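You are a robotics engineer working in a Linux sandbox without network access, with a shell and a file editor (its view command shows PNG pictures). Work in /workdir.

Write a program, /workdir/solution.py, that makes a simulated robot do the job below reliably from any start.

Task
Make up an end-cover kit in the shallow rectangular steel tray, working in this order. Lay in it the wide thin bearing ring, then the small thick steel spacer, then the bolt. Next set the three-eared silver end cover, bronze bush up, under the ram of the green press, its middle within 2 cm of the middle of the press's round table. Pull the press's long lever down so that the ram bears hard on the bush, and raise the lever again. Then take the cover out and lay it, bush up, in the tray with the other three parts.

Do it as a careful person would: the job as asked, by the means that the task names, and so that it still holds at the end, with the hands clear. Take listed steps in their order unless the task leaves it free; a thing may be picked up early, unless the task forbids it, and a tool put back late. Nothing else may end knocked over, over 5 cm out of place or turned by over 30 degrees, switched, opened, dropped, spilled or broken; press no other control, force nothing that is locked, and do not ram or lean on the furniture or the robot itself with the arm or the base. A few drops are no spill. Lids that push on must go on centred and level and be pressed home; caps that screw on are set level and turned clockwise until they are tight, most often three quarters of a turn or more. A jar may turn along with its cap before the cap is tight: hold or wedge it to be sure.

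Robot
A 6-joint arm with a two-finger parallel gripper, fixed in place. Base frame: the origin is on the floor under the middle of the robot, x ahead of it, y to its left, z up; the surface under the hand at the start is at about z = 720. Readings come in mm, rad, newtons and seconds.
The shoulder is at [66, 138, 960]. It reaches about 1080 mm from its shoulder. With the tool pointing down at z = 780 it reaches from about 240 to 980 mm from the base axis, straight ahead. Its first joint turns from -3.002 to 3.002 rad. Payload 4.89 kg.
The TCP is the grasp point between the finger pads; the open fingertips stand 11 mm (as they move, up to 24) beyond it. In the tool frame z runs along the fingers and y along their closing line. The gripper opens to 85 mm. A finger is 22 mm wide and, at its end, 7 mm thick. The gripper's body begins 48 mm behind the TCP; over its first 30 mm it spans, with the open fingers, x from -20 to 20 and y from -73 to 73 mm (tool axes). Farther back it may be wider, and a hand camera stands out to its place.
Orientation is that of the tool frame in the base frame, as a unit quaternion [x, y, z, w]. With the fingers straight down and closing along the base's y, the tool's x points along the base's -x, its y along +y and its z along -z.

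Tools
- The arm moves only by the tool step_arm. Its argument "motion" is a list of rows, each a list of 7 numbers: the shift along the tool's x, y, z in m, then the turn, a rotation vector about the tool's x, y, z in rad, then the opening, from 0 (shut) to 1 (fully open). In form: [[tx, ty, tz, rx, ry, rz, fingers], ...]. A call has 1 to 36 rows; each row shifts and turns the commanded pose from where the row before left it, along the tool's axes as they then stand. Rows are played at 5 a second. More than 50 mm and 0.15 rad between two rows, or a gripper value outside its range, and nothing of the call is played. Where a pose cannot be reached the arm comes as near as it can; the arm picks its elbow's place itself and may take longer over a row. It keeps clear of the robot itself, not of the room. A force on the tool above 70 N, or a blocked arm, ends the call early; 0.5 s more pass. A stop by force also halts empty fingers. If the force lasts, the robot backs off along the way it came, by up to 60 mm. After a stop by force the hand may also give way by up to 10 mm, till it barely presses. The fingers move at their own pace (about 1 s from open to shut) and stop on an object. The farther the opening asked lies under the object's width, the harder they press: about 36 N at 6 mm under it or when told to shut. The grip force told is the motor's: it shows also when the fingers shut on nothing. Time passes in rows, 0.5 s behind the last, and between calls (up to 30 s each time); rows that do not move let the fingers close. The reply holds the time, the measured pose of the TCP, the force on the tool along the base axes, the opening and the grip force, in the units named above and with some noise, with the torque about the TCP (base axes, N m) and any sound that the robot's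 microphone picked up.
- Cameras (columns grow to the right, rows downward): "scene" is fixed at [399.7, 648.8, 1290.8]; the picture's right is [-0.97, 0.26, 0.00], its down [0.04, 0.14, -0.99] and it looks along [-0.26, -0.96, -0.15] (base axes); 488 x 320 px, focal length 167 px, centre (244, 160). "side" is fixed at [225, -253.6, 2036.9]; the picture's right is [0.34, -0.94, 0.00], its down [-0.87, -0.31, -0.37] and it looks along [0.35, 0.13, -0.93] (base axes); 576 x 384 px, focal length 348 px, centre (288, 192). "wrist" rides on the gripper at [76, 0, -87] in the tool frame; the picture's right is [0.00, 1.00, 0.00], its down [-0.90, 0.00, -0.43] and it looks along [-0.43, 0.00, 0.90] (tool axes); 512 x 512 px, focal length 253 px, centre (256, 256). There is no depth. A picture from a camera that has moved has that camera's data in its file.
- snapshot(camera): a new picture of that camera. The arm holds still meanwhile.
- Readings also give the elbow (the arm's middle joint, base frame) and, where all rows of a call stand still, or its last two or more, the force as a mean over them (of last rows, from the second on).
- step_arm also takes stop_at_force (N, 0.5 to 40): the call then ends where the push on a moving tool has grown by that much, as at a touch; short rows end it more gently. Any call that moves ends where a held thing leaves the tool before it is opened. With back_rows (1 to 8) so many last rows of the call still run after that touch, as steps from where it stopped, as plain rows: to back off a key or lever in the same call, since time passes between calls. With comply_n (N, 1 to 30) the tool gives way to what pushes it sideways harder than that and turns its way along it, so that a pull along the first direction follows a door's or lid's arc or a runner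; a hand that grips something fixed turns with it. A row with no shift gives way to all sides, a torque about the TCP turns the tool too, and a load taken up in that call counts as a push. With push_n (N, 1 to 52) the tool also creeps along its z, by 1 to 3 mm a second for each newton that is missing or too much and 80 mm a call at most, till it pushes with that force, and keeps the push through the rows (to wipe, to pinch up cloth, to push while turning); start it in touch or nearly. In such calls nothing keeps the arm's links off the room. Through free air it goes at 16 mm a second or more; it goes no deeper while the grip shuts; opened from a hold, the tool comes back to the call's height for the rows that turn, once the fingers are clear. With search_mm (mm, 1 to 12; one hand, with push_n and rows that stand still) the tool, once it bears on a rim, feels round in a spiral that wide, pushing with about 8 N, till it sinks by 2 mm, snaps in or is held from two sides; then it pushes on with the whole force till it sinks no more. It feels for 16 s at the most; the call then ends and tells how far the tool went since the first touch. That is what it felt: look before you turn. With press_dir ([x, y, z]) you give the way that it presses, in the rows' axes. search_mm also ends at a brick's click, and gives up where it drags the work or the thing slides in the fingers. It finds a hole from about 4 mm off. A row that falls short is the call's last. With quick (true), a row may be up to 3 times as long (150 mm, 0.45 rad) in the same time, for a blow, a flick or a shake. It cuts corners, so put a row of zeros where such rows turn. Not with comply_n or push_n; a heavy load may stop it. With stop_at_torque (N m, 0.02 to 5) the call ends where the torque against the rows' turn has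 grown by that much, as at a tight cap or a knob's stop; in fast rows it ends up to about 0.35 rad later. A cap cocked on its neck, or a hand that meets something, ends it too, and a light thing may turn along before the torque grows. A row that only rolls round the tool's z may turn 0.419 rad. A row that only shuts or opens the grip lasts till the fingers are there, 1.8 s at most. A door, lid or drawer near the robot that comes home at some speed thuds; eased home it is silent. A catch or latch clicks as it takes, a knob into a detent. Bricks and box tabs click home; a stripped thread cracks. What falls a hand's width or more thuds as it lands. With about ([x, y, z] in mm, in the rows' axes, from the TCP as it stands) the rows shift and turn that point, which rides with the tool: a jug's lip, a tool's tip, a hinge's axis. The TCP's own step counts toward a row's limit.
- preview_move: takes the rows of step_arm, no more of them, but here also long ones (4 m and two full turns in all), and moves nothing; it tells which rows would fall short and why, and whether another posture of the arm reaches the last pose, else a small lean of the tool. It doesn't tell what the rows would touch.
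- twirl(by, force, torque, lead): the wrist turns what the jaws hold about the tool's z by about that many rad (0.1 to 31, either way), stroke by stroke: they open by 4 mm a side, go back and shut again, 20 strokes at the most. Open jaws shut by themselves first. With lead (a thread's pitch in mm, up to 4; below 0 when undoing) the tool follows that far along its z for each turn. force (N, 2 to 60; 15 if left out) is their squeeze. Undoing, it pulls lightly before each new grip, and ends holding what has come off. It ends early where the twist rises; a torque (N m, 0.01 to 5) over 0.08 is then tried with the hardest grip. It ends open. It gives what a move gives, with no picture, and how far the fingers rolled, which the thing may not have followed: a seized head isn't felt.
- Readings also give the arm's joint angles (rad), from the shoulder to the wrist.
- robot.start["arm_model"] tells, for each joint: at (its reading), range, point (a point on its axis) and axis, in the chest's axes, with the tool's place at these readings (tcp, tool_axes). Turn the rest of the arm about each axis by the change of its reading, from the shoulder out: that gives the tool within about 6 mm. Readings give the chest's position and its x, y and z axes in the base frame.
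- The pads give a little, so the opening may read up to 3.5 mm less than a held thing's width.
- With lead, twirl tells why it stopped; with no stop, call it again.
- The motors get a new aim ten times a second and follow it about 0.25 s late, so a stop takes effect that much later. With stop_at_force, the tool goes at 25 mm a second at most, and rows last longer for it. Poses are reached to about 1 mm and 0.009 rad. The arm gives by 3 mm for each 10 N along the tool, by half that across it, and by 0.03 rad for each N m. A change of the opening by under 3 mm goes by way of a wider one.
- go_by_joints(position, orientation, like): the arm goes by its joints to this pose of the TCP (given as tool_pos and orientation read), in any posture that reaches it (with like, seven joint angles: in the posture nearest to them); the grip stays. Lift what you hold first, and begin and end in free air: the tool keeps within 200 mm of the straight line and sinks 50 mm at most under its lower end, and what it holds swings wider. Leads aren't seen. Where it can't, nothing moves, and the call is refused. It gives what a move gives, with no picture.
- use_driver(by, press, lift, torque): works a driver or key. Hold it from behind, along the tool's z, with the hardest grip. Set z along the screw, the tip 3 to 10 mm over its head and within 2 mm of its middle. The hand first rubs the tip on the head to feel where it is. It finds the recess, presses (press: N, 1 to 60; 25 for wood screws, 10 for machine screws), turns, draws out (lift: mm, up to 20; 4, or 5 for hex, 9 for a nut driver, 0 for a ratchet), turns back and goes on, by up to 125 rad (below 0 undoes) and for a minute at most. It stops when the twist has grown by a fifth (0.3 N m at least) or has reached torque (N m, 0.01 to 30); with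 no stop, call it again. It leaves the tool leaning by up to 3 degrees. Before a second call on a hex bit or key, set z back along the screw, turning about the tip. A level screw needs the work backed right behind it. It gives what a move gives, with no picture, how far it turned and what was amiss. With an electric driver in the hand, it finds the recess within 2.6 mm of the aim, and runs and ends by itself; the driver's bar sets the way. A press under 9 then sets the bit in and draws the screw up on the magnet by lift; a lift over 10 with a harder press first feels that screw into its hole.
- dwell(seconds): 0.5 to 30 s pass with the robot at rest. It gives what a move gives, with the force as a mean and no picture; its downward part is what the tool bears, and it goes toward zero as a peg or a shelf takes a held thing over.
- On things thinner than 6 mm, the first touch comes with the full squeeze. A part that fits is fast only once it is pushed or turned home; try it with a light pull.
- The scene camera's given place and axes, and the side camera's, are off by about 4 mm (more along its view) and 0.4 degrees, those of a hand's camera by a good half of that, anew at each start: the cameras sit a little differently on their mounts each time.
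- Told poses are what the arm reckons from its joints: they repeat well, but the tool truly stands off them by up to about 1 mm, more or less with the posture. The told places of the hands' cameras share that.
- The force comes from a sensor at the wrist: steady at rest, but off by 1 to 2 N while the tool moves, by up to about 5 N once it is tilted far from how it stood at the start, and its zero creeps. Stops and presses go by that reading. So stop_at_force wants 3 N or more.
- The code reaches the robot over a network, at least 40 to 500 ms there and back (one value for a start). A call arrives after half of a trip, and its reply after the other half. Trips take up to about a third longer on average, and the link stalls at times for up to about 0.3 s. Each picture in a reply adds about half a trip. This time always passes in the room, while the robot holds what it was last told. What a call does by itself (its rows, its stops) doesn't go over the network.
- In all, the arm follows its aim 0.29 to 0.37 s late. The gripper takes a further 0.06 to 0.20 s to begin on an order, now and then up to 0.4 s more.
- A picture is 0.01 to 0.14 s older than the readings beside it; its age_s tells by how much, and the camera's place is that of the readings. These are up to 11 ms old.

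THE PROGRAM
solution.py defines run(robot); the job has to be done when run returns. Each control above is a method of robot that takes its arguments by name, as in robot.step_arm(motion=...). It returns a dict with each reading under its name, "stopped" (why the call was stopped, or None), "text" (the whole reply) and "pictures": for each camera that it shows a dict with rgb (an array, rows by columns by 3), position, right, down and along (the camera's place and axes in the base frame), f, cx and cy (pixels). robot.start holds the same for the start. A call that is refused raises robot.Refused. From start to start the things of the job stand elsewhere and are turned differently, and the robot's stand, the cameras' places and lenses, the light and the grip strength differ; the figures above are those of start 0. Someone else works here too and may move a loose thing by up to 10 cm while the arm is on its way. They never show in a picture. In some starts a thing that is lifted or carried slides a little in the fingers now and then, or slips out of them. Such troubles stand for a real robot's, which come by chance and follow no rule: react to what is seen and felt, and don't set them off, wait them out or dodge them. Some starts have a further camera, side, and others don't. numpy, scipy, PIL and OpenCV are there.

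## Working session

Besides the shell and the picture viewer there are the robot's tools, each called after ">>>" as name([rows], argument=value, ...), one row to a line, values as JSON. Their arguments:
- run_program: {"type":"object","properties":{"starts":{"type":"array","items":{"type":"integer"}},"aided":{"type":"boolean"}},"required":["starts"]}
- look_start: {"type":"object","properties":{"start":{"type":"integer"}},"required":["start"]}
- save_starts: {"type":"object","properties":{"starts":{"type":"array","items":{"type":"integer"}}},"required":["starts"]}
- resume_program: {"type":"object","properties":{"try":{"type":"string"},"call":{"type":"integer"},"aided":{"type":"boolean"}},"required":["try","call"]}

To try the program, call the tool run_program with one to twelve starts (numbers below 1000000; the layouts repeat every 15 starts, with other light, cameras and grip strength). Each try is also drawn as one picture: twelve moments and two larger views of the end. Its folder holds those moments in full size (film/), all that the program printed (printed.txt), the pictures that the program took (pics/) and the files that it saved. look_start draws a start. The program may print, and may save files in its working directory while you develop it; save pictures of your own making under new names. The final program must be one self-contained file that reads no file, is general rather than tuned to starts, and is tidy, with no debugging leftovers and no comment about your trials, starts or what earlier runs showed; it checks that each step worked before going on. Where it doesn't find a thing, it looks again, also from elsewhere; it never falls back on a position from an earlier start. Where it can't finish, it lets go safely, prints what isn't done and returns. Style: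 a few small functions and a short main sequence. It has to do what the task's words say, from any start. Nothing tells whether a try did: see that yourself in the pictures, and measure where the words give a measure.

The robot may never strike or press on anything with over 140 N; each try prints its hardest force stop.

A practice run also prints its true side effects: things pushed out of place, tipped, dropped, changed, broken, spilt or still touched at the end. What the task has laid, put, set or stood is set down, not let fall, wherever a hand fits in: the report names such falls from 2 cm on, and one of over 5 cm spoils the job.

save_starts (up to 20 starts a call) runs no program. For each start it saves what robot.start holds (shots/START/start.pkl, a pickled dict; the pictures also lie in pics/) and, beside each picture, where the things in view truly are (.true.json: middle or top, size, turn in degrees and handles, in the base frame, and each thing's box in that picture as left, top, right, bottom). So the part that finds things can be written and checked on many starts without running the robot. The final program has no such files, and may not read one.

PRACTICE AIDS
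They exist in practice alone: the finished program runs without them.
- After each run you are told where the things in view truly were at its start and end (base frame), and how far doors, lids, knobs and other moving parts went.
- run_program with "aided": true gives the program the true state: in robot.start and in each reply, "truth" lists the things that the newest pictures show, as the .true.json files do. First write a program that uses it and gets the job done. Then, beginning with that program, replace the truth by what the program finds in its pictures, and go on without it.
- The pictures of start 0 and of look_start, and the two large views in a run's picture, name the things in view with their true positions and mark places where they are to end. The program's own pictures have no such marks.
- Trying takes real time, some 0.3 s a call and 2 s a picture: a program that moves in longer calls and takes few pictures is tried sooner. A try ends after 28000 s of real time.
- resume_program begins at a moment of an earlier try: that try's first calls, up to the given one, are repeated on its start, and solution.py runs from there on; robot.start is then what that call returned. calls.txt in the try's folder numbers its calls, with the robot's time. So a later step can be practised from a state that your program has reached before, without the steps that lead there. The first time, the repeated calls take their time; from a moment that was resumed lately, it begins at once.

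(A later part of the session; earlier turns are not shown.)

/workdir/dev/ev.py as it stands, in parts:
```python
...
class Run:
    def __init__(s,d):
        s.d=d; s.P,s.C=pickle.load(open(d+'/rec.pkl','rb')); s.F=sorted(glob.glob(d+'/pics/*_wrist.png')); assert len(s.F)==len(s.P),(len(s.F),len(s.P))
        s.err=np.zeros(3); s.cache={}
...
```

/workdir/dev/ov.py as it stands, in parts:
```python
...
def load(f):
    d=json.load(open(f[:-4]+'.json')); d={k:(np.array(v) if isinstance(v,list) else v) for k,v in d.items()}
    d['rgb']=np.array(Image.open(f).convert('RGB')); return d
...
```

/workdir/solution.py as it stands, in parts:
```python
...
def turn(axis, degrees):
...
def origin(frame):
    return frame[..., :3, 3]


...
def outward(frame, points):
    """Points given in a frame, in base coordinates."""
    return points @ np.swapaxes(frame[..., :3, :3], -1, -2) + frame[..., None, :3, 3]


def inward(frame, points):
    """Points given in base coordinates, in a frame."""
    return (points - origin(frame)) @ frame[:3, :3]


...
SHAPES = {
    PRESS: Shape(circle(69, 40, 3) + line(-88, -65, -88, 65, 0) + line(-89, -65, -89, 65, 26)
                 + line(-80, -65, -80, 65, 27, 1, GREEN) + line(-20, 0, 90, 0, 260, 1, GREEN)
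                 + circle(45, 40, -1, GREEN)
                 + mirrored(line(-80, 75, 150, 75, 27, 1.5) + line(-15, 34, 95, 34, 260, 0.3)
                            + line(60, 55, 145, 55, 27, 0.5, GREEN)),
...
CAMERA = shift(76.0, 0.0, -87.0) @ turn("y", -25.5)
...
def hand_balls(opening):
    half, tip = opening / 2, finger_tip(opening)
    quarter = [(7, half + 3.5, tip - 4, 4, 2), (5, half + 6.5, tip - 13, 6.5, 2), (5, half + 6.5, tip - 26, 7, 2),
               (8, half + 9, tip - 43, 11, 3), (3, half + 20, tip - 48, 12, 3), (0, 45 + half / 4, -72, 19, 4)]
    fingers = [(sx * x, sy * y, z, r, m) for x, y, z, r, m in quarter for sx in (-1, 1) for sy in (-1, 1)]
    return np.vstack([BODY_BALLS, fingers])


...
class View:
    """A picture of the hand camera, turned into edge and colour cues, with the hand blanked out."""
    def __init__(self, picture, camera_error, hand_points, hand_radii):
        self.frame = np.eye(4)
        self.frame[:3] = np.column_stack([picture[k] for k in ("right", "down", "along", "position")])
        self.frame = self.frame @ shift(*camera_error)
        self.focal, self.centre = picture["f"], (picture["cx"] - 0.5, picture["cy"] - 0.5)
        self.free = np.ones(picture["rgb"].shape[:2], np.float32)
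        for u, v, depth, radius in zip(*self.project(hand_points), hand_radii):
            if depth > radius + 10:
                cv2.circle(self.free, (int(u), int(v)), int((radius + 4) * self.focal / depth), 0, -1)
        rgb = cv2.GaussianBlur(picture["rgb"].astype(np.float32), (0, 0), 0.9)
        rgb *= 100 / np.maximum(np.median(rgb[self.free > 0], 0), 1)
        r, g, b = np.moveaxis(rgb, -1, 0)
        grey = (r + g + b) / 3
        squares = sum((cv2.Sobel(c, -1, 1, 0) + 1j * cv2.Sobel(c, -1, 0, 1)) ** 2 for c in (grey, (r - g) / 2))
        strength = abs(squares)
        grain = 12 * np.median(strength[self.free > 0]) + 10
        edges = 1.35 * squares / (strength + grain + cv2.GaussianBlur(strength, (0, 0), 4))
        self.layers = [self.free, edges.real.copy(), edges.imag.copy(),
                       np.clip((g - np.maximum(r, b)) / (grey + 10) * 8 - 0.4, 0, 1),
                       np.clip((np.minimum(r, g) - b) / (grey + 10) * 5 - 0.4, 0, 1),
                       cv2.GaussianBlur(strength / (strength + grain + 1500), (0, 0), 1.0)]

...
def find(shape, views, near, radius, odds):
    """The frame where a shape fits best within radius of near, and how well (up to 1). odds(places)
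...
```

>>> run_program(starts=[600001,611103,622205,633306,644409,655510,666612,677713,688802,699908], aided=false)

```text
start 600001: the program ran to its end; ended at 536 s after 193 calls; force stops 0; side effects: none; picture: runs/032_start600001/film.png
truly, at the start (base frame, mm): bearing outer ring middle [520.0, -374.0, 728.0], turned 175.0 degrees; steel drip tray middle [905.0, -237.0, 732.0], turned 88.0 degrees; steel spacer middle [278.0, -222.0, 729.0], turned -28.0 degrees; bolt middle [461.0, -60.0, 729.0], turned 64.0 degrees; bearing end cover middle [543.0, -253.0, 730.0], turned 91.0 degrees; arbor press table top [730.0, -400.0, 760.0], turned -90.0 degrees; press lever middle [833.0, -459.0, 1086.0], turned to -0.0 degrees (shut 0.0, open 118.0); steel drip tray top [905.0, -237.0, 723.0], turned 88.0 degrees
truly, at the end (base frame, mm): bearing outer ring middle [956.0, -269.0, 732.0], turned 170.0 degrees; steel drip tray middle [905.0, -237.0, 732.0], turned 88.0 degrees; steel spacer middle [964.0, -193.0, 733.0], turned 122.0 degrees; bolt middle [903.0, -189.0, 733.0], turned 148.0 degrees; bearing end cover middle [863.0, -251.0, 734.0], turned 155.0 degrees; arbor press table top [730.0, -400.0, 760.0], turned -90.0 degrees; press lever middle [833.0, -459.0, 1086.0], turned to -0.0 degrees (shut 0.0, open 118.0); steel drip tray top [905.0, -237.0, 723.0], turned 88.0 degrees; bronze bush middle [863.0, -251.0, 734.0], slid to 10.7 (shut 0.0, open 11.0); press ram middle [730.0, -400.0, 926.0], slid to 0.0 (shut 0.0, open 45.0); red degreaser wick tin middle [834.0, -30.0, 744.0], turned -90.0 degrees; gauge lifting lever middle [645.0, -74.0, 858.0], turned to -0.0 degrees (shut 0.0, open 60.0); gauge plunger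 middle [640.0, -30.0, 801.0], slid to -0.0 (shut 0.0, open 37.0)
truly, parts that move: press lever turns from 0 (shut) to 118 (open) degrees: -0 at the start, -0 to 109.5 on the way, -0 at the end; press ram slides from 0 (shut) to 45 (open) mm: 0 at the start, 0 to 38.2 on the way, 0 at the end; heater switch turns from 0 (shut) to 90 (open) degrees: 0 at the start, 0 to 0 on the way, 0 at the end; bronze bush slides from 0 (shut) to 11 (open) mm: 0 at the start, 0 to 10.7 on the way, 10.7 at the end; safety gear drawer slides from 0 (shut) to 360 (open) mm: 0 at the start, 0 to 0 on the way, 0 at the end; gauge lifting lever turns from 0 (shut) to 60 (open) degrees: -0 at the start, -0 to -0 on the way, -0 at the end; gauge plunger slides from 0 (shut) to 37 (open) mm: -0 at the start, -0 to -0 on the way, -0 at the end; black clamp lever turns from 0 (shut) to 90 (open) degrees: 0 at the start, 0 to 0 on the way, 0 at the end
Trying again: the end cover slipped out of the fingers.
The kit is made up.

start 611103: the program ran to its end; ended at 435 s after 179 calls; force stops 0; side effects: none; picture: runs/032_start611103/film.png
truly, at the start (base frame, mm): bearing outer ring middle [518.0, -534.0, 728.0], turned -127.0 degrees; steel drip tray middle [659.0, -687.0, 732.0], turned -135.0 degrees; steel spacer middle [214.0, -633.0, 729.0], turned 95.0 degrees; bolt middle [319.0, -323.0, 729.0], turned -145.0 degrees; bearing end cover middle [439.0, -354.0, 730.0], turned -127.0 degrees; arbor press table top [446.0, -728.0, 760.0], turned -135.0 degrees; press lever middle [477.0, -842.0, 1086.0], turned to -0.0 degrees (shut 0.0, open 118.0); steel drip tray top [659.0, -687.0, 723.0], turned -135.0 degrees
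truly, at the end (base frame, mm): bearing outer ring middle [674.0, -746.0, 732.0], turned -157.0 degrees; steel drip tray middle [659.0, -687.0, 732.0], turned -135.0 degrees; steel spacer middle [708.0, -686.0, 733.0], turned 96.0 degrees; bolt middle [653.0, -615.0, 733.0], turned -45.0 degrees; bearing end cover middle [614.0, -673.0, 734.0], turned -96.0 degrees; arbor press table top [446.0, -728.0, 760.0], turned -135.0 degrees; press lever middle [477.0, -842.0, 1086.0], turned to -0.0 degrees (shut 0.0, open 118.0); steel drip tray top [659.0, -687.0, 723.0], turned -135.0 degrees; bronze bush middle [614.0, -673.0, 734.0], slid to 10.7 (shut 0.0, open 11.0); press ram middle [446.0, -728.0, 926.0], slid to 0.0 (shut 0.0, open 45.0); gauge lifting lever middle [616.0, -438.0, 858.0], turned to -0.0 degrees (shut 0.0, open 60.0); red degreaser wick tin middle [786.0, -546.0, 744.0], turned -135.0 degrees; gauge plunger middle [644.0, -403.0, 801.0], slid to -0.0 (shut 0.0, open 37.0)
truly, parts that move: press lever turns from 0 (shut) to 118 (open) degrees: -0 at the start, -0 to 109.6 on the way, -0 at the end; press ram slides from 0 (shut) to 45 (open) mm: 0 at the start, 0 to 38.2 on the way, 0 at the end; heater switch turns from 0 (shut) to 90 (open) degrees: 0 at the start, 0 to 0 on the way, 0 at the end; gauge lifting lever turns from 0 (shut) to 60 (open) degrees: -0 at the start, -0 to -0 on the way, -0 at the end; bronze bush slides from 0 (shut) to 11 (open) mm: 0 at the start, 0 to 10.7 on the way, 10.7 at the end; gauge plunger slides from 0 (shut) to 37 (open) mm: -0 at the start, -0 to -0 on the way, -0 at the end; black clamp lever turns from 0 (shut) to 90 (open) degrees: 0 at the start, 0 to 0 on the way, 0 at the end; bolts drawer slides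 from 0 (shut) to 360 (open) mm: 0 at the start, 0 to 0 on the way, 0 at the end
The kit is made up.

start 622205: the program ran to its end; ended at 552 s after 193 calls; force stops 0; side effects: none; picture: runs/032_start622205/film.png
truly, at the start (base frame, mm): bearing outer ring middle [428.0, -553.0, 728.0], turned -118.0 degrees; steel drip tray middle [852.0, -233.0, 732.0], turned 81.0 degrees; steel spacer middle [361.0, -135.0, 729.0], turned 140.0 degrees; bolt middle [326.0, -459.0, 729.0], turned -45.0 degrees; bearing end cover middle [513.0, -127.0, 730.0], turned 173.0 degrees; arbor press table top [730.0, -400.0, 760.0], turned -90.0 degrees; press lever middle [833.0, -459.0, 1086.0], turned to -0.0 degrees (shut 0.0, open 118.0); steel drip tray top [852.0, -233.0, 723.0], turned 81.0 degrees
truly, at the end (base frame, mm): bearing outer ring middle [908.0, -217.0, 732.0], turned -90.0 degrees; steel drip tray middle [852.0, -233.0, 732.0], turned 81.0 degrees; steel spacer middle [909.0, -284.0, 733.0], turned -77.0 degrees; bolt middle [845.0, -279.0, 733.0], turned 4.0 degrees; bearing end cover middle [816.0, -206.0, 734.0], turned -118.0 degrees; arbor press table top [730.0, -400.0, 760.0], turned -90.0 degrees; press lever middle [833.0, -459.0, 1086.0], turned to -0.0 degrees (shut 0.0, open 118.0); steel drip tray top [852.0, -233.0, 723.0], turned 81.0 degrees; bronze bush middle [816.0, -206.0, 734.0], slid to 10.7 (shut 0.0, open 11.0); red degreaser wick tin middle [857.0, -30.0, 744.0], turned -90.0 degrees; gauge lifting lever middle [645.0, -74.0, 858.0], turned to -0.0 degrees (shut 0.0, open 60.0); gauge plunger middle [640.0, -30.0, 801.0], slid to -0.0 (shut 0.0, open 37.0); press ram middle [730.0, -400.0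, 926.0], slid to 0.0 (shut 0.0, open 45.0)
truly, parts that move: press lever turns from 0 (shut) to 118 (open) degrees: -0 at the start, -0 to 109.5 on the way, -0 at the end; press ram slides from 0 (shut) to 45 (open) mm: 0 at the start, 0 to 38.2 on the way, 0 at the end; heater switch turns from 0 (shut) to 90 (open) degrees: 0 at the start, 0 to 0 on the way, 0 at the end; safety gear drawer slides from 0 (shut) to 360 (open) mm: 0 at the start, 0 to 0 on the way, 0 at the end; gauge lifting lever turns from 0 (shut) to 60 (open) degrees: -0 at the start, -0 to -0 on the way, -0 at the end; bronze bush slides from 0 (shut) to 11 (open) mm: 0 at the start, 0 to 10.7 on the way, 10.7 at the end; gauge plunger slides from 0 (shut) to 37 (open) mm: -0 at the start, -0 to -0 on the way, -0 at the end; gauge power key slides from 0 (shut) to 2 (open) mm: -0 at the start, -0 to -0 on the way, -0 at the end
Trying again: the bearing ring slipped out of the fingers.
The kit is made up.

start 633306: the program ran to its end; ended at 541 s after 196 calls; force stops 0; side effects: none; picture: runs/032_start633306/film.png
truly, at the start (base frame, mm): bearing outer ring middle [523.0, -305.0, 728.0], turned -97.0 degrees; steel drip tray middle [839.0, -120.0, 732.0], turned -90.0 degrees; steel spacer middle [300.0, -445.0, 729.0], turned 156.0 degrees; bolt middle [406.0, -106.0, 729.0], turned 53.0 degrees; bearing end cover middle [539.0, -120.0, 730.0], turned -6.0 degrees; arbor press table top [730.0, -300.0, 760.0], turned -90.0 degrees; press lever middle [833.0, -359.0, 1086.0], turned to -0.0 degrees (shut 0.0, open 118.0); steel drip tray top [839.0, -120.0, 723.0], turned -90.0 degrees
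truly, at the end (base frame, mm): bearing outer ring middle [891.0, -94.0, 732.0], turned -97.0 degrees; steel drip tray middle [839.0, -120.0, 732.0], turned -90.0 degrees; steel spacer middle [879.0, -163.0, 733.0], turned 142.0 degrees; bolt middle [786.0, -70.0, 733.0], turned 14.0 degrees; bearing end cover middle [799.0, -140.0, 734.0], turned 37.0 degrees; arbor press table top [730.0, -300.0, 760.0], turned -90.0 degrees; press lever middle [833.0, -359.0, 1086.0], turned to -0.0 degrees (shut 0.0, open 118.0); steel drip tray top [839.0, -120.0, 723.0], turned -90.0 degrees; bronze bush middle [799.0, -140.0, 734.0], slid to 10.7 (shut 0.0, open 11.0); press ram middle [730.0, -300.0, 926.0], slid to 0.0 (shut 0.0, open 45.0); gauge lifting lever middle [645.0, 26.0, 858.0], turned to -0.0 degrees (shut 0.0, open 60.0); red degreaser wick tin middle [829.0, 70.0, 744.0], turned -90.0 degrees; gauge plunger middle [640.0, 70.0, 801.0], slid to -0.0 (shut 0.0, open 37.0)
truly, parts that move: press lever turns from 0 (shut) to 118 (open) degrees: -0 at the start, -0 to 109.5 on the way, -0 at the end; press ram slides from 0 (shut) to 45 (open) mm: 0 at the start, 0 to 38.2 on the way, 0 at the end; heater switch turns from 0 (shut) to 90 (open) degrees: 0 at the start, 0 to 0 on the way, 0 at the end; bronze bush slides from 0 (shut) to 11 (open) mm: 0 at the start, 0 to 10.7 on the way, 10.7 at the end; safety gear drawer slides from 0 (shut) to 360 (open) mm: 0 at the start, 0 to 0 on the way, 0 at the end; gauge lifting lever turns from 0 (shut) to 60 (open) degrees: -0 at the start, -0 to -0 on the way, -0 at the end; gauge plunger slides from 0 (shut) to 37 (open) mm: -0 at the start, -0 to -0 on the way, -0 at the end; bolts drawer slides from 0 (shut)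 to 360 (open) mm: 0 at the start, 0 to 0 on the way, 0 at the end
Trying again: the bolt was not seen under the fingers.
The kit is made up.

start 644409: the program ran to its end; ended at 498 s after 193 calls; force stops 0; side effects: none; picture: runs/032_start644409/film.png
truly, at the start (base frame, mm): bearing outer ring middle [488.0, -276.0, 728.0], turned 156.0 degrees; steel drip tray middle [949.0, -78.0, 732.0], turned -99.0 degrees; steel spacer middle [646.0, -155.0, 729.0], turned 150.0 degrees; bolt middle [335.0, -205.0, 729.0], turned -100.0 degrees; bearing end cover middle [485.0, 40.0, 730.0], turned 180.0 degrees; arbor press table top [780.0, -250.0, 760.0], turned -90.0 degrees; press lever middle [883.0, -309.0, 1086.0], turned to -0.0 degrees (shut 0.0, open 118.0); steel drip tray top [949.0, -78.0, 723.0], turned -99.0 degrees
truly, at the end (base frame, mm): bearing outer ring middle [995.0, -115.0, 732.0], turned 148.0 degrees; steel drip tray middle [949.0, -78.0, 732.0], turned -99.0 degrees; steel spacer middle [995.0, -47.0, 733.0], turned 122.0 degrees; bolt middle [906.0, -22.0, 733.0], turned -175.0 degrees; bearing end cover middle [905.0, -91.0, 734.0], turned -144.0 degrees; arbor press table top [780.0, -250.0, 760.0], turned -90.0 degrees; press lever middle [883.0, -309.0, 1086.0], turned to -0.0 degrees (shut 0.0, open 118.0); steel drip tray top [949.0, -78.0, 723.0], turned -99.0 degrees; bronze bush middle [905.0, -91.0, 734.0], slid to 10.7 (shut 0.0, open 11.0); press ram middle [780.0, -250.0, 926.0], slid to 0.0 (shut 0.0, open 45.0); gauge lifting lever middle [695.0, 76.0, 858.0], turned to -0.0 degrees (shut 0.0, open 60.0); red degreaser wick tin middle [950.0, 157.0, 744.0], turned -90.0 degrees
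truly, parts that move: press lever turns from 0 (shut) to 118 (open) degrees: -0 at the start, -0 to 109.5 on the way, -0 at the end; press ram slides from 0 (shut) to 45 (open) mm: 0 at the start, 0 to 38.2 on the way, 0 at the end; heater switch turns from 0 (shut) to 90 (open) degrees: 0 at the start, 0 to 0 on the way, 0 at the end; safety gear drawer slides from 0 (shut) to 360 (open) mm: 0 at the start, 0 to 0 on the way, 0 at the end; gauge lifting lever turns from 0 (shut) to 60 (open) degrees: -0 at the start, -0 to -0 on the way, -0 at the end; bronze bush slides from 0 (shut) to 11 (open) mm: 0 at the start, 0 to 10.7 on the way, 10.7 at the end; gauge plunger slides from 0 (shut) to 37 (open) mm: -0 at the start, -0 to -0 on the way, -0 at the end; gauge power key slides from 0 (shut) to 2 (open) mm: -0 at the start, -0 to -0 on the way, -0 at the end
Trying again: the spacer slipped out of the fingers.
The kit is made up.

start 655510: the program ran to its end; ended at 486 s after 179 calls; force stops 0; side effects: none; picture: runs/032_start655510/film.png
truly, at the start (base frame, mm): bearing outer ring middle [483.0, -43.0, 728.0], turned -174.0 degrees; steel drip tray middle [880.0, -186.0, 732.0], turned -58.0 degrees; steel spacer middle [625.0, -246.0, 729.0], turned -119.0 degrees; bolt middle [432.0, -239.0, 729.0], turned 71.0 degrees; bearing end cover middle [531.0, -174.0, 730.0], turned -98.0 degrees; arbor press table top [730.0, -400.0, 760.0], turned -90.0 degrees; press lever middle [833.0, -459.0, 1086.0], turned to -0.0 degrees (shut 0.0, open 118.0); steel drip tray top [880.0, -186.0, 723.0], turned -58.0 degrees
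truly, at the end (base frame, mm): bearing outer ring middle [939.0, -184.0, 732.0], turned -157.0 degrees; steel drip tray middle [880.0, -186.0, 732.0], turned -58.0 degrees; steel spacer middle [910.0, -124.0, 733.0], turned -12.0 degrees; bolt middle [851.0, -145.0, 733.0], turned -164.0 degrees; bearing end cover middle [853.0, -218.0, 734.0], turned -36.0 degrees; arbor press table top [730.0, -400.0, 760.0], turned -90.0 degrees; press lever middle [833.0, -459.0, 1086.0], turned to -0.0 degrees (shut 0.0, open 118.0); steel drip tray top [880.0, -186.0, 723.0], turned -58.0 degrees; bronze bush middle [853.0, -218.0, 734.0], slid to 10.7 (shut 0.0, open 11.0); gauge lifting lever middle [645.0, -74.0, 858.0], turned to -0.0 degrees (shut 0.0, open 60.0); press ram middle [730.0, -400.0, 926.0], slid to 0.0 (shut 0.0, open 45.0); red degreaser wick tin middle [900.0, 26.0, 744.0], turned -90.0 degrees; gauge plunger middle [640.0, -30.0, 801.0], slid to -0.0 (shut 0.0, open 37.0)
truly, parts that move: press lever turns from 0 (shut) to 118 (open) degrees: -0 at the start, -0 to 109.5 on the way, -0 at the end; press ram slides from 0 (shut) to 45 (open) mm: 0 at the start, 0 to 38.2 on the way, 0 at the end; heater switch turns from 0 (shut) to 90 (open) degrees: 0 at the start, 0 to 0 on the way, 0 at the end; bronze bush slides from 0 (shut) to 11 (open) mm: 0 at the start, 0 to 10.7 on the way, 10.7 at the end; gauge lifting lever turns from 0 (shut) to 60 (open) degrees: -0 at the start, -0 to -0 on the way, -0 at the end; gauge plunger slides from 0 (shut) to 37 (open) mm: -0 at the start, -0 to -0 on the way, -0 at the end; gauge power key slides from 0 (shut) to 2 (open) mm: -0 at the start, -0 to -0 on the way, -0 at the end; black clamp lever turns from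 0 (shut) to 90 (open) degrees: 0 at the start, 0 to 0 on the way, 0 at the end
The kit is made up.

start 666612: the program ran to its end; ended at 488 s after 182 calls; force stops 0; side effects: none; picture: runs/032_start666612/film.png
truly, at the start (base frame, mm): bearing outer ring middle [429.0, -73.0, 728.0], turned -133.0 degrees; steel drip tray middle [886.0, -123.0, 732.0], turned -109.0 degrees; steel spacer middle [409.0, -329.0, 729.0], turned 124.0 degrees; bolt middle [527.0, -263.0, 729.0], turned 86.0 degrees; bearing end cover middle [460.0, 152.0, 730.0], turned 1.0 degrees; arbor press table top [730.0, -300.0, 760.0], turned -90.0 degrees; press lever middle [833.0, -359.0, 1086.0], turned to -0.0 degrees (shut 0.0, open 118.0); steel drip tray top [886.0, -123.0, 723.0], turned -109.0 degrees
truly, at the end (base frame, mm): bearing outer ring middle [942.0, -117.0, 732.0], turned -92.0 degrees; steel drip tray middle [886.0, -123.0, 732.0], turned -109.0 degrees; steel spacer middle [911.0, -176.0, 733.0], turned 91.0 degrees; bolt middle [850.0, -57.0, 733.0], turned 175.0 degrees; bearing end cover middle [844.0, -131.0, 734.0], turned -116.0 degrees; arbor press table top [730.0, -300.0, 760.0], turned -90.0 degrees; press lever middle [833.0, -359.0, 1086.0], turned to -0.0 degrees (shut 0.0, open 118.0); steel drip tray top [886.0, -123.0, 723.0], turned -109.0 degrees; bronze bush middle [844.0, -131.0, 734.0], slid to 10.7 (shut 0.0, open 11.0); press ram middle [730.0, -300.0, 926.0], slid to 0.0 (shut 0.0, open 45.0); gauge lifting lever middle [645.0, 26.0, 858.0], turned to -0.0 degrees (shut 0.0, open 60.0); gauge plunger middle [640.0, 70.0, 801.0], slid to -0.0 (shut 0.0, open 37.0); red degreaser wick tin middle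 [900.0, 141.0, 744.0], turned -90.0 degrees
truly, parts that move: press lever turns from 0 (shut) to 118 (open) degrees: -0 at the start, -0 to 109.5 on the way, -0 at the end; press ram slides from 0 (shut) to 45 (open) mm: 0 at the start, 0 to 38.2 on the way, 0 at the end; heater switch turns from 0 (shut) to 90 (open) degrees: 0 at the start, 0 to 0 on the way, 0 at the end; gauge lifting lever turns from 0 (shut) to 60 (open) degrees: -0 at the start, -0 to -0 on the way, -0 at the end; gauge plunger slides from 0 (shut) to 37 (open) mm: -0 at the start, -0 to -0 on the way, -0 at the end; safety gear drawer slides from 0 (shut) to 360 (open) mm: 0 at the start, 0 to 0 on the way, 0 at the end; gauge power key slides from 0 (shut) to 2 (open) mm: -0 at the start, -0 to -0 on the way, -0 at the end; bronze bush slides from 0 (shut) to 11 (open) mm: 0 at the start, 0 to 10.7 on the way, 10.7 at the end
The kit is made up.

start 677713: the program ran to its end; ended at 532 s after 207 calls; force stops 0; side effects: none; picture: runs/032_start677713/film.png
truly, at the start (base frame, mm): bearing outer ring middle [460.0, -470.0, 728.0], turned 129.0 degrees; steel drip tray middle [909.0, -151.0, 732.0], turned -94.0 degrees; steel spacer middle [466.0, -100.0, 729.0], turned -159.0 degrees; bolt middle [310.0, -156.0, 729.0], turned 54.0 degrees; bearing end cover middle [492.0, 8.0, 730.0], turned -98.0 degrees; arbor press table top [780.0, -350.0, 760.0], turned -90.0 degrees; press lever middle [883.0, -409.0, 1086.0], turned to -0.0 degrees (shut 0.0, open 118.0); steel drip tray top [909.0, -151.0, 723.0], turned -94.0 degrees
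truly, at the end (base frame, mm): bearing outer ring middle [963.0, -123.0, 732.0], turned 106.0 degrees; steel drip tray middle [909.0, -151.0, 732.0], turned -94.0 degrees; steel spacer middle [963.0, -191.0, 733.0], turned -132.0 degrees; bolt middle [866.0, -99.0, 733.0], turned 25.0 degrees; bearing end cover middle [879.0, -170.0, 734.0], turned -58.0 degrees; arbor press table top [780.0, -350.0, 760.0], turned -90.0 degrees; press lever middle [883.0, -409.0, 1086.0], turned to -0.0 degrees (shut 0.0, open 118.0); steel drip tray top [909.0, -151.0, 723.0], turned -94.0 degrees; bronze bush middle [879.0, -170.0, 734.0], slid to 10.7 (shut 0.0, open 11.0); red degreaser wick tin middle [854.0, 20.0, 744.0], turned -90.0 degrees; gauge lifting lever middle [695.0, -24.0, 858.0], turned to -0.0 degrees (shut 0.0, open 60.0); press ram middle [780.0, -350.0, 926.0], slid to 0.0 (shut 0.0, open 45.0)
truly, parts that move: press lever turns from 0 (shut) to 118 (open) degrees: -0 at the start, -0 to 109.5 on the way, -0 at the end; press ram slides from 0 (shut) to 45 (open) mm: 0 at the start, 0 to 38.2 on the way, 0 at the end; heater switch turns from 0 (shut) to 90 (open) degrees: 0 at the start, 0 to 0 on the way, 0 at the end; safety gear drawer slides from 0 (shut) to 360 (open) mm: 0 at the start, 0 to 0 on the way, 0 at the end; gauge lifting lever turns from 0 (shut) to 60 (open) degrees: -0 at the start, -0 to -0 on the way, -0 at the end; bronze bush slides from 0 (shut) to 11 (open) mm: 0 at the start, 0 to 10.7 on the way, 10.7 at the end; bolts drawer slides from 0 (shut) to 360 (open) mm: 0 at the start, 0 to 0 on the way, 0 at the end; gauge power key slides from 0 (shut) to 2 (open) mm: -0 at the start, -0 to -0 on the way, -0 at the end
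Trying again: the bearing ring slipped out of the fingers.
Trying again: the bearing ring slipped out of the fingers.
The kit is made up.

start 688802: the program ran to its end; ended at 589 s after 209 calls; force stops 0; side effects: none; picture: runs/032_start688802/film.png
truly, at the start (base frame, mm): bearing outer ring middle [623.0, -275.0, 728.0], turned -47.0 degrees; steel drip tray middle [911.0, -150.0, 732.0], turned -98.0 degrees; steel spacer middle [571.0, -494.0, 729.0], turned -112.0 degrees; bolt middle [530.0, -31.0, 729.0], turned 1.0 degrees; bearing end cover middle [510.0, -142.0, 730.0], turned -96.0 degrees; arbor press table top [780.0, -350.0, 760.0], turned -90.0 degrees; press lever middle [883.0, -409.0, 1086.0], turned to -0.0 degrees (shut 0.0, open 118.0); steel drip tray top [911.0, -150.0, 723.0], turned -98.0 degrees
truly, at the end (base frame, mm): bearing outer ring middle [965.0, -125.0, 732.0], turned -51.0 degrees; steel drip tray middle [911.0, -150.0, 732.0], turned -98.0 degrees; steel spacer middle [964.0, -196.0, 733.0], turned -120.0 degrees; bolt middle [861.0, -96.0, 733.0], turned 8.0 degrees; bearing end cover middle [868.0, -165.0, 734.0], turned -15.0 degrees; arbor press table top [780.0, -350.0, 760.0], turned -90.0 degrees; press lever middle [883.0, -409.0, 1086.0], turned to -0.0 degrees (shut 0.0, open 118.0); steel drip tray top [911.0, -150.0, 723.0], turned -98.0 degrees; bronze bush middle [868.0, -165.0, 734.0], slid to 10.7 (shut 0.0, open 11.0); red degreaser wick tin middle [919.0, 20.0, 744.0], turned -90.0 degrees; gauge lifting lever middle [695.0, -24.0, 858.0], turned to -0.0 degrees (shut 0.0, open 60.0); gauge plunger middle [690.0, 20.0, 801.0], slid to -0.0 (shut 0.0, open 37.0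); press ram middle [780.0, -350.0, 926.0], slid to 0.0 (shut 0.0, open 45.0)
truly, parts that move: press lever turns from 0 (shut) to 118 (open) degrees: -0 at the start, -0 to 109.5 on the way, -0 at the end; press ram slides from 0 (shut) to 45 (open) mm: 0 at the start, 0 to 38.2 on the way, 0 at the end; heater switch turns from 0 (shut) to 90 (open) degrees: 0 at the start, 0 to 0 on the way, 0 at the end; safety gear drawer slides from 0 (shut) to 360 (open) mm: 0 at the start, 0 to 0 on the way, 0 at the end; gauge lifting lever turns from 0 (shut) to 60 (open) degrees: -0 at the start, -0 to -0 on the way, -0 at the end; bronze bush slides from 0 (shut) to 11 (open) mm: 0 at the start, 0 to 10.7 on the way, 10.7 at the end; gauge plunger slides from 0 (shut) to 37 (open) mm: -0 at the start, -0 to -0 on the way, -0 at the end; black clamp lever turns from 0 (shut) to 90 (open) degrees: 0 at the start, 0 to 0 on the way, 0 at the end
Trying again: the spacer slipped out of the fingers.
Trying again: the spacer slipped out of the fingers.
The kit is made up.

start 699908: the program ran to its end; ended at 477 s after 189 calls; force stops 0; side effects: none; picture: runs/032_start699908/film.png
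truly, at the start (base frame, mm): bearing outer ring middle [492.0, -439.0, 728.0], turned 54.0 degrees; steel drip tray middle [962.0, -246.0, 732.0], turned 48.0 degrees; steel spacer middle [377.0, -326.0, 729.0], turned 163.0 degrees; bolt middle [606.0, -278.0, 729.0], turned -125.0 degrees; bearing end cover middle [473.0, -119.0, 730.0], turned 1.0 degrees; arbor press table top [780.0, -450.0, 760.0], turned -90.0 degrees; press lever middle [883.0, -509.0, 1086.0], turned to -0.0 degrees (shut 0.0, open 118.0); steel drip tray top [962.0, -246.0, 723.0], turned 48.0 degrees
truly, at the end (base frame, mm): bearing outer ring middle [1016.0, -263.0, 732.0], turned 101.0 degrees; steel drip tray middle [962.0, -246.0, 732.0], turned 48.0 degrees; steel spacer middle [957.0, -293.0, 733.0], turned -75.0 degrees; bolt middle [889.0, -247.0, 733.0], turned -42.0 degrees; bearing end cover middle [945.0, -205.0, 734.0], turned -56.0 degrees; arbor press table top [780.0, -450.0, 760.0], turned -90.0 degrees; press lever middle [883.0, -509.0, 1086.0], turned to -0.0 degrees (shut 0.0, open 118.0); steel drip tray top [962.0, -246.0, 723.0], turned 48.0 degrees; bronze bush middle [945.0, -205.0, 734.0], slid to 10.7 (shut 0.0, open 11.0); red degreaser wick tin middle [950.0, -31.0, 744.0], turned -90.0 degrees; gauge lifting lever middle [695.0, -124.0, 858.0], turned to -0.0 degrees (shut 0.0, open 60.0); gauge plunger middle [690.0, -80.0, 801.0], slid to -0.0 (shut 0.0, open 37.0); press ram middle [780.0, -450.0, 926.0], slid to 0.0 (shut 0.0, open 45.0)
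truly, parts that move: press lever turns from 0 (shut) to 118 (open) degrees: -0 at the start, -0 to 109.5 on the way, -0 at the end; press ram slides from 0 (shut) to 45 (open) mm: 0 at the start, 0 to 38.2 on the way, 0 at the end; heater switch turns from 0 (shut) to 90 (open) degrees: 0 at the start, 0 to 0 on the way, 0 at the end; safety gear drawer slides from 0 (shut) to 360 (open) mm: 0 at the start, 0 to 0 on the way, 0 at the end; gauge lifting lever turns from 0 (shut) to 60 (open) degrees: -0 at the start, -0 to -0 on the way, -0 at the end; bronze bush slides from 0 (shut) to 11 (open) mm: 0 at the start, 0 to 10.7 on the way, 10.7 at the end; gauge plunger slides from 0 (shut) to 37 (open) mm: -0 at the start, -0 to -0 on the way, -0 at the end; black clamp lever turns from 0 (shut) to 90 (open) degrees: 0 at the start, 0 to 0 on the way, 0 at the end
Trying again: the bolt was not seen under the fingers.
The kit is made up.
```

```bash
cd /workdir && export OMP_NUM_THREADS=1; cmp solution.py dev/final_v5.py && cat > /tmp/ver.py <<'E'
import sys,json,types,cv2,numpy as np,glob,os
S=types.ModuleType('S'); exec(open('/workdir/solution.py').read(),S.__dict__)
PR={0:(730,-250),1:(730,-400),2:(780,-350),3:(445.5,-728),4:(780,-350),5:(730,-400),6:(730,-300),7:(600,630),8:(780,-450),9:(780,-250),10:(730,-400),11:(693,269),12:(730,-300),13:(780,-350),14:(730,-350)}
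ends=[];alarms=[]
for d in sorted(glob.glob('runs/03[12]_start*')):
    n=int(d.split('start')[1]); c=np.array([*PR[n%15],760.]); fs=sorted(glob.glob(d+'/pics/*_wrist.png')); best=(0,None)
    for f in fs[25:]:
        p=json.load(open(f[:-3]+'json')); fr=np.eye(4); fr[:3]=np.column_stack([p[k] for k in ("right","down","along","position")])
        x=S.inward(fr,c)
        if x[2]>400 or x[2]<50 or np.hypot(*x[:2])/x[2]>0.3: continue
        p['rgb']=cv2.imread(f)[...,::-1]; tool=fr@np.linalg.inv(S.CAMERA@S.turn('z',90)); b=S.hand_balls(65)
        g,fit=S.find(S.SHAPES[S.COVER],[S.View(p,np.zeros(3),S.outward(tool,b[:,:3]),b[:,3])],c,40,lambda pl:1.0)
        if fit>best[0]: best=(fit,np.linalg.norm(S.origin(g)-c),f[-13:-10])
    pr=open(d+'/printed.txt').read()
    print(n,'cover off table middle %.1f mm (fit %.2f, pic %s)'%(best[1],best[0],best[2]),'slips',pr.count('slipped'),'alarms',pr.count('not seen'))
    im=cv2.imread(d+'/film.png')[600:1000,760:1160]; im=cv2.resize(cv2.imread(fs[-1]),(320,320),interpolation=cv2.INTER_AREA); cv2.putText(im,str(n),(5,310),0,0.7,(0,255,255),2); ends.append(im)
cv2.imwrite('/tmp/m.png',np.vstack([np.hstack(ends[i:i+6]) for i in range(0,18,6)]))
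E
timeout 300 python /tmp/ver.py
```

```text
412037 cover off table middle 3.5 mm (fit 0.59, pic 190) slips 3 alarms 0
510017 cover off table middle 1.8 mm (fit 0.56, pic 144) slips 0 alarms 0
521107 cover off table middle 4.9 mm (fit 0.56, pic 159) slips 0 alarms 1
532208 cover off table middle 3.0 mm (fit 0.58, pic 172) slips 1 alarms 0
543314 cover off table middle 3.2 mm (fit 0.62, pic 148) slips 0 alarms 0
554430 cover off table middle 5.2 mm (fit 0.58, pic 146) slips 0 alarms 0
565504 cover off table middle 1.1 mm (fit 0.58, pic 145) slips 0 alarms 0
576641 cover off table middle 0.7 mm (fit 0.50, pic 145) slips 0 alarms 0
600001 cover off table middle 7.4 mm (fit 0.56, pic 157) slips 1 alarms 0
611103 cover off table middle 2.2 mm (fit 0.55, pic 144) slips 0 alarms 0
622205 cover off table middle 7.0 mm (fit 0.58, pic 162) slips 1 alarms 0
633306 cover off table middle 2.1 mm (fit 0.60, pic 163) slips 0 alarms 1
644409 cover off table middle 5.0 mm (fit 0.61, pic 160) slips 1 alarms 0
655510 cover off table middle 3.6 mm (fit 0.59, pic 145) slips 0 alarms 0
666612 cover off table middle 2.2 mm (fit 0.61, pic 146) slips 0 alarms 0
677713 cover off table middle 1.8 mm (fit 0.61, pic 176) slips 2 alarms 0
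688802 cover off table middle 1.6 mm (fit 0.59, pic 180) slips 2 alarms 0
699908 cover off table middle 8.1 mm (fit 0.53, pic 157) slips 0 alarms 1
```

View /tmp/m.png

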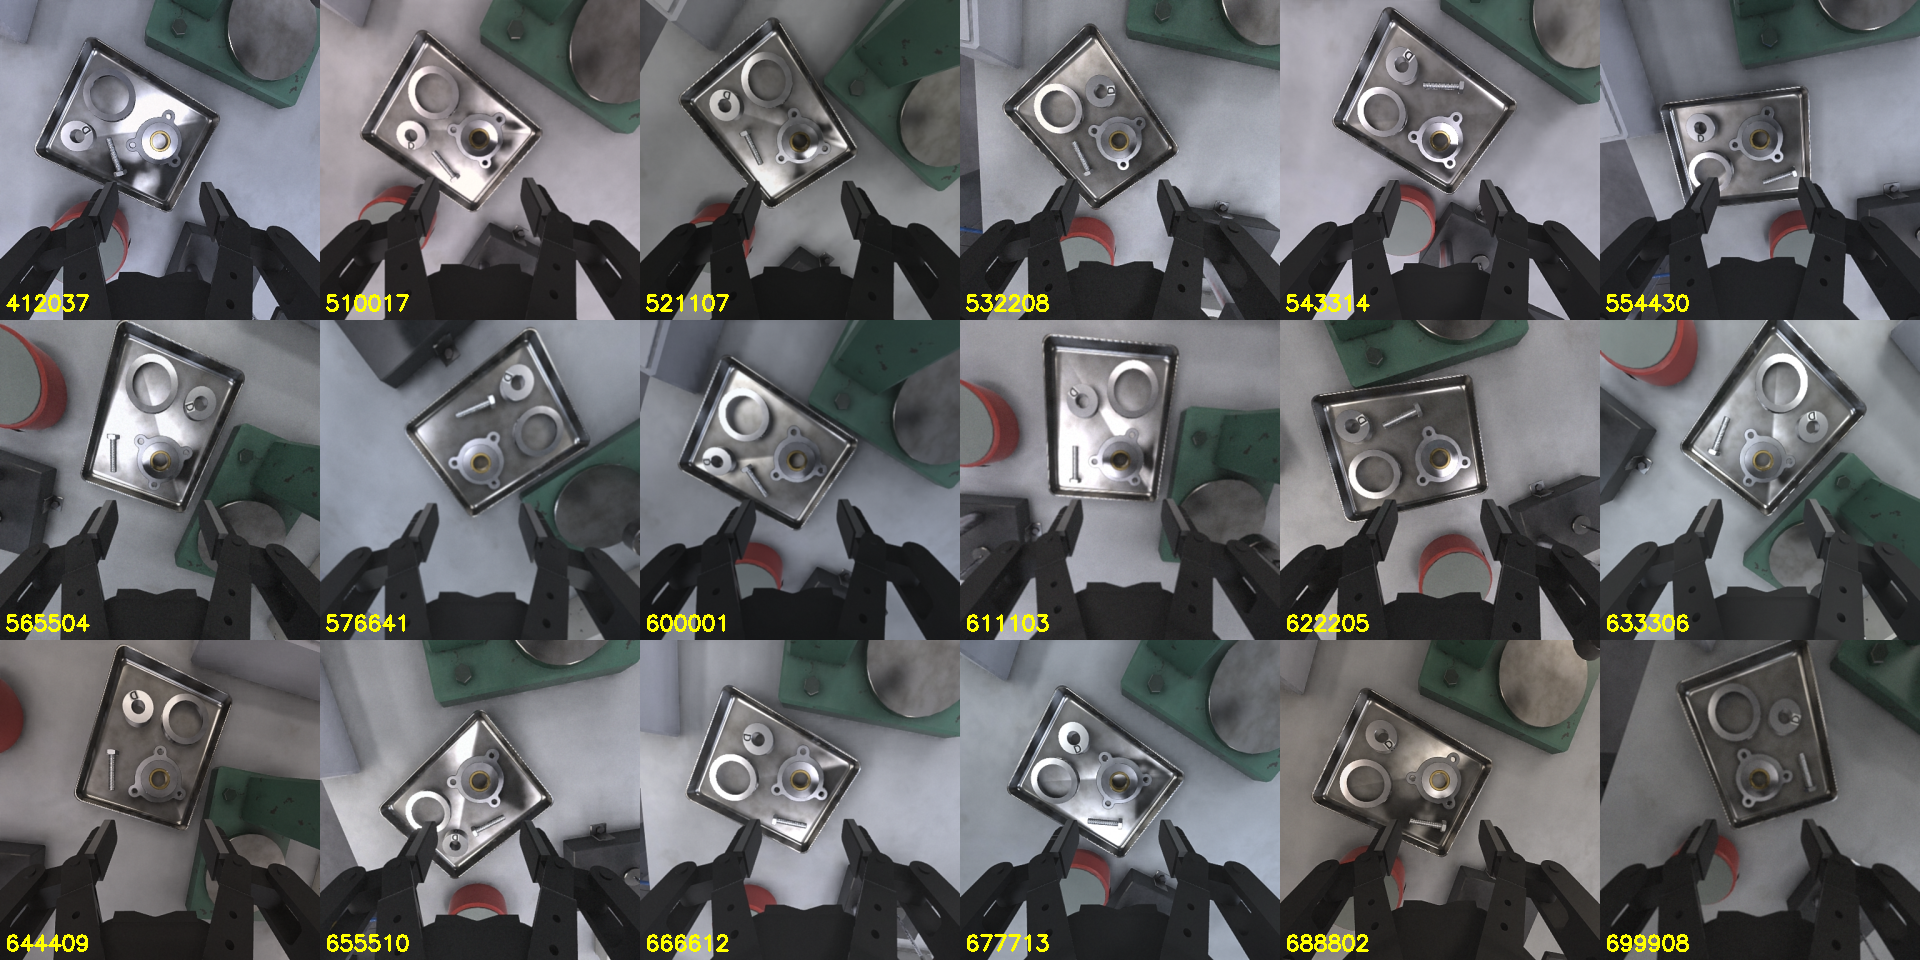

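```bash
cd /workdir && cmp solution.py dev/final_v5.py && echo same && python3 -m py_compile solution.py && echo compiles && grep -nE "open\(|truth|pickle|imwrite|\.save\(" solution.py | head
```

```text
same
compiles
```

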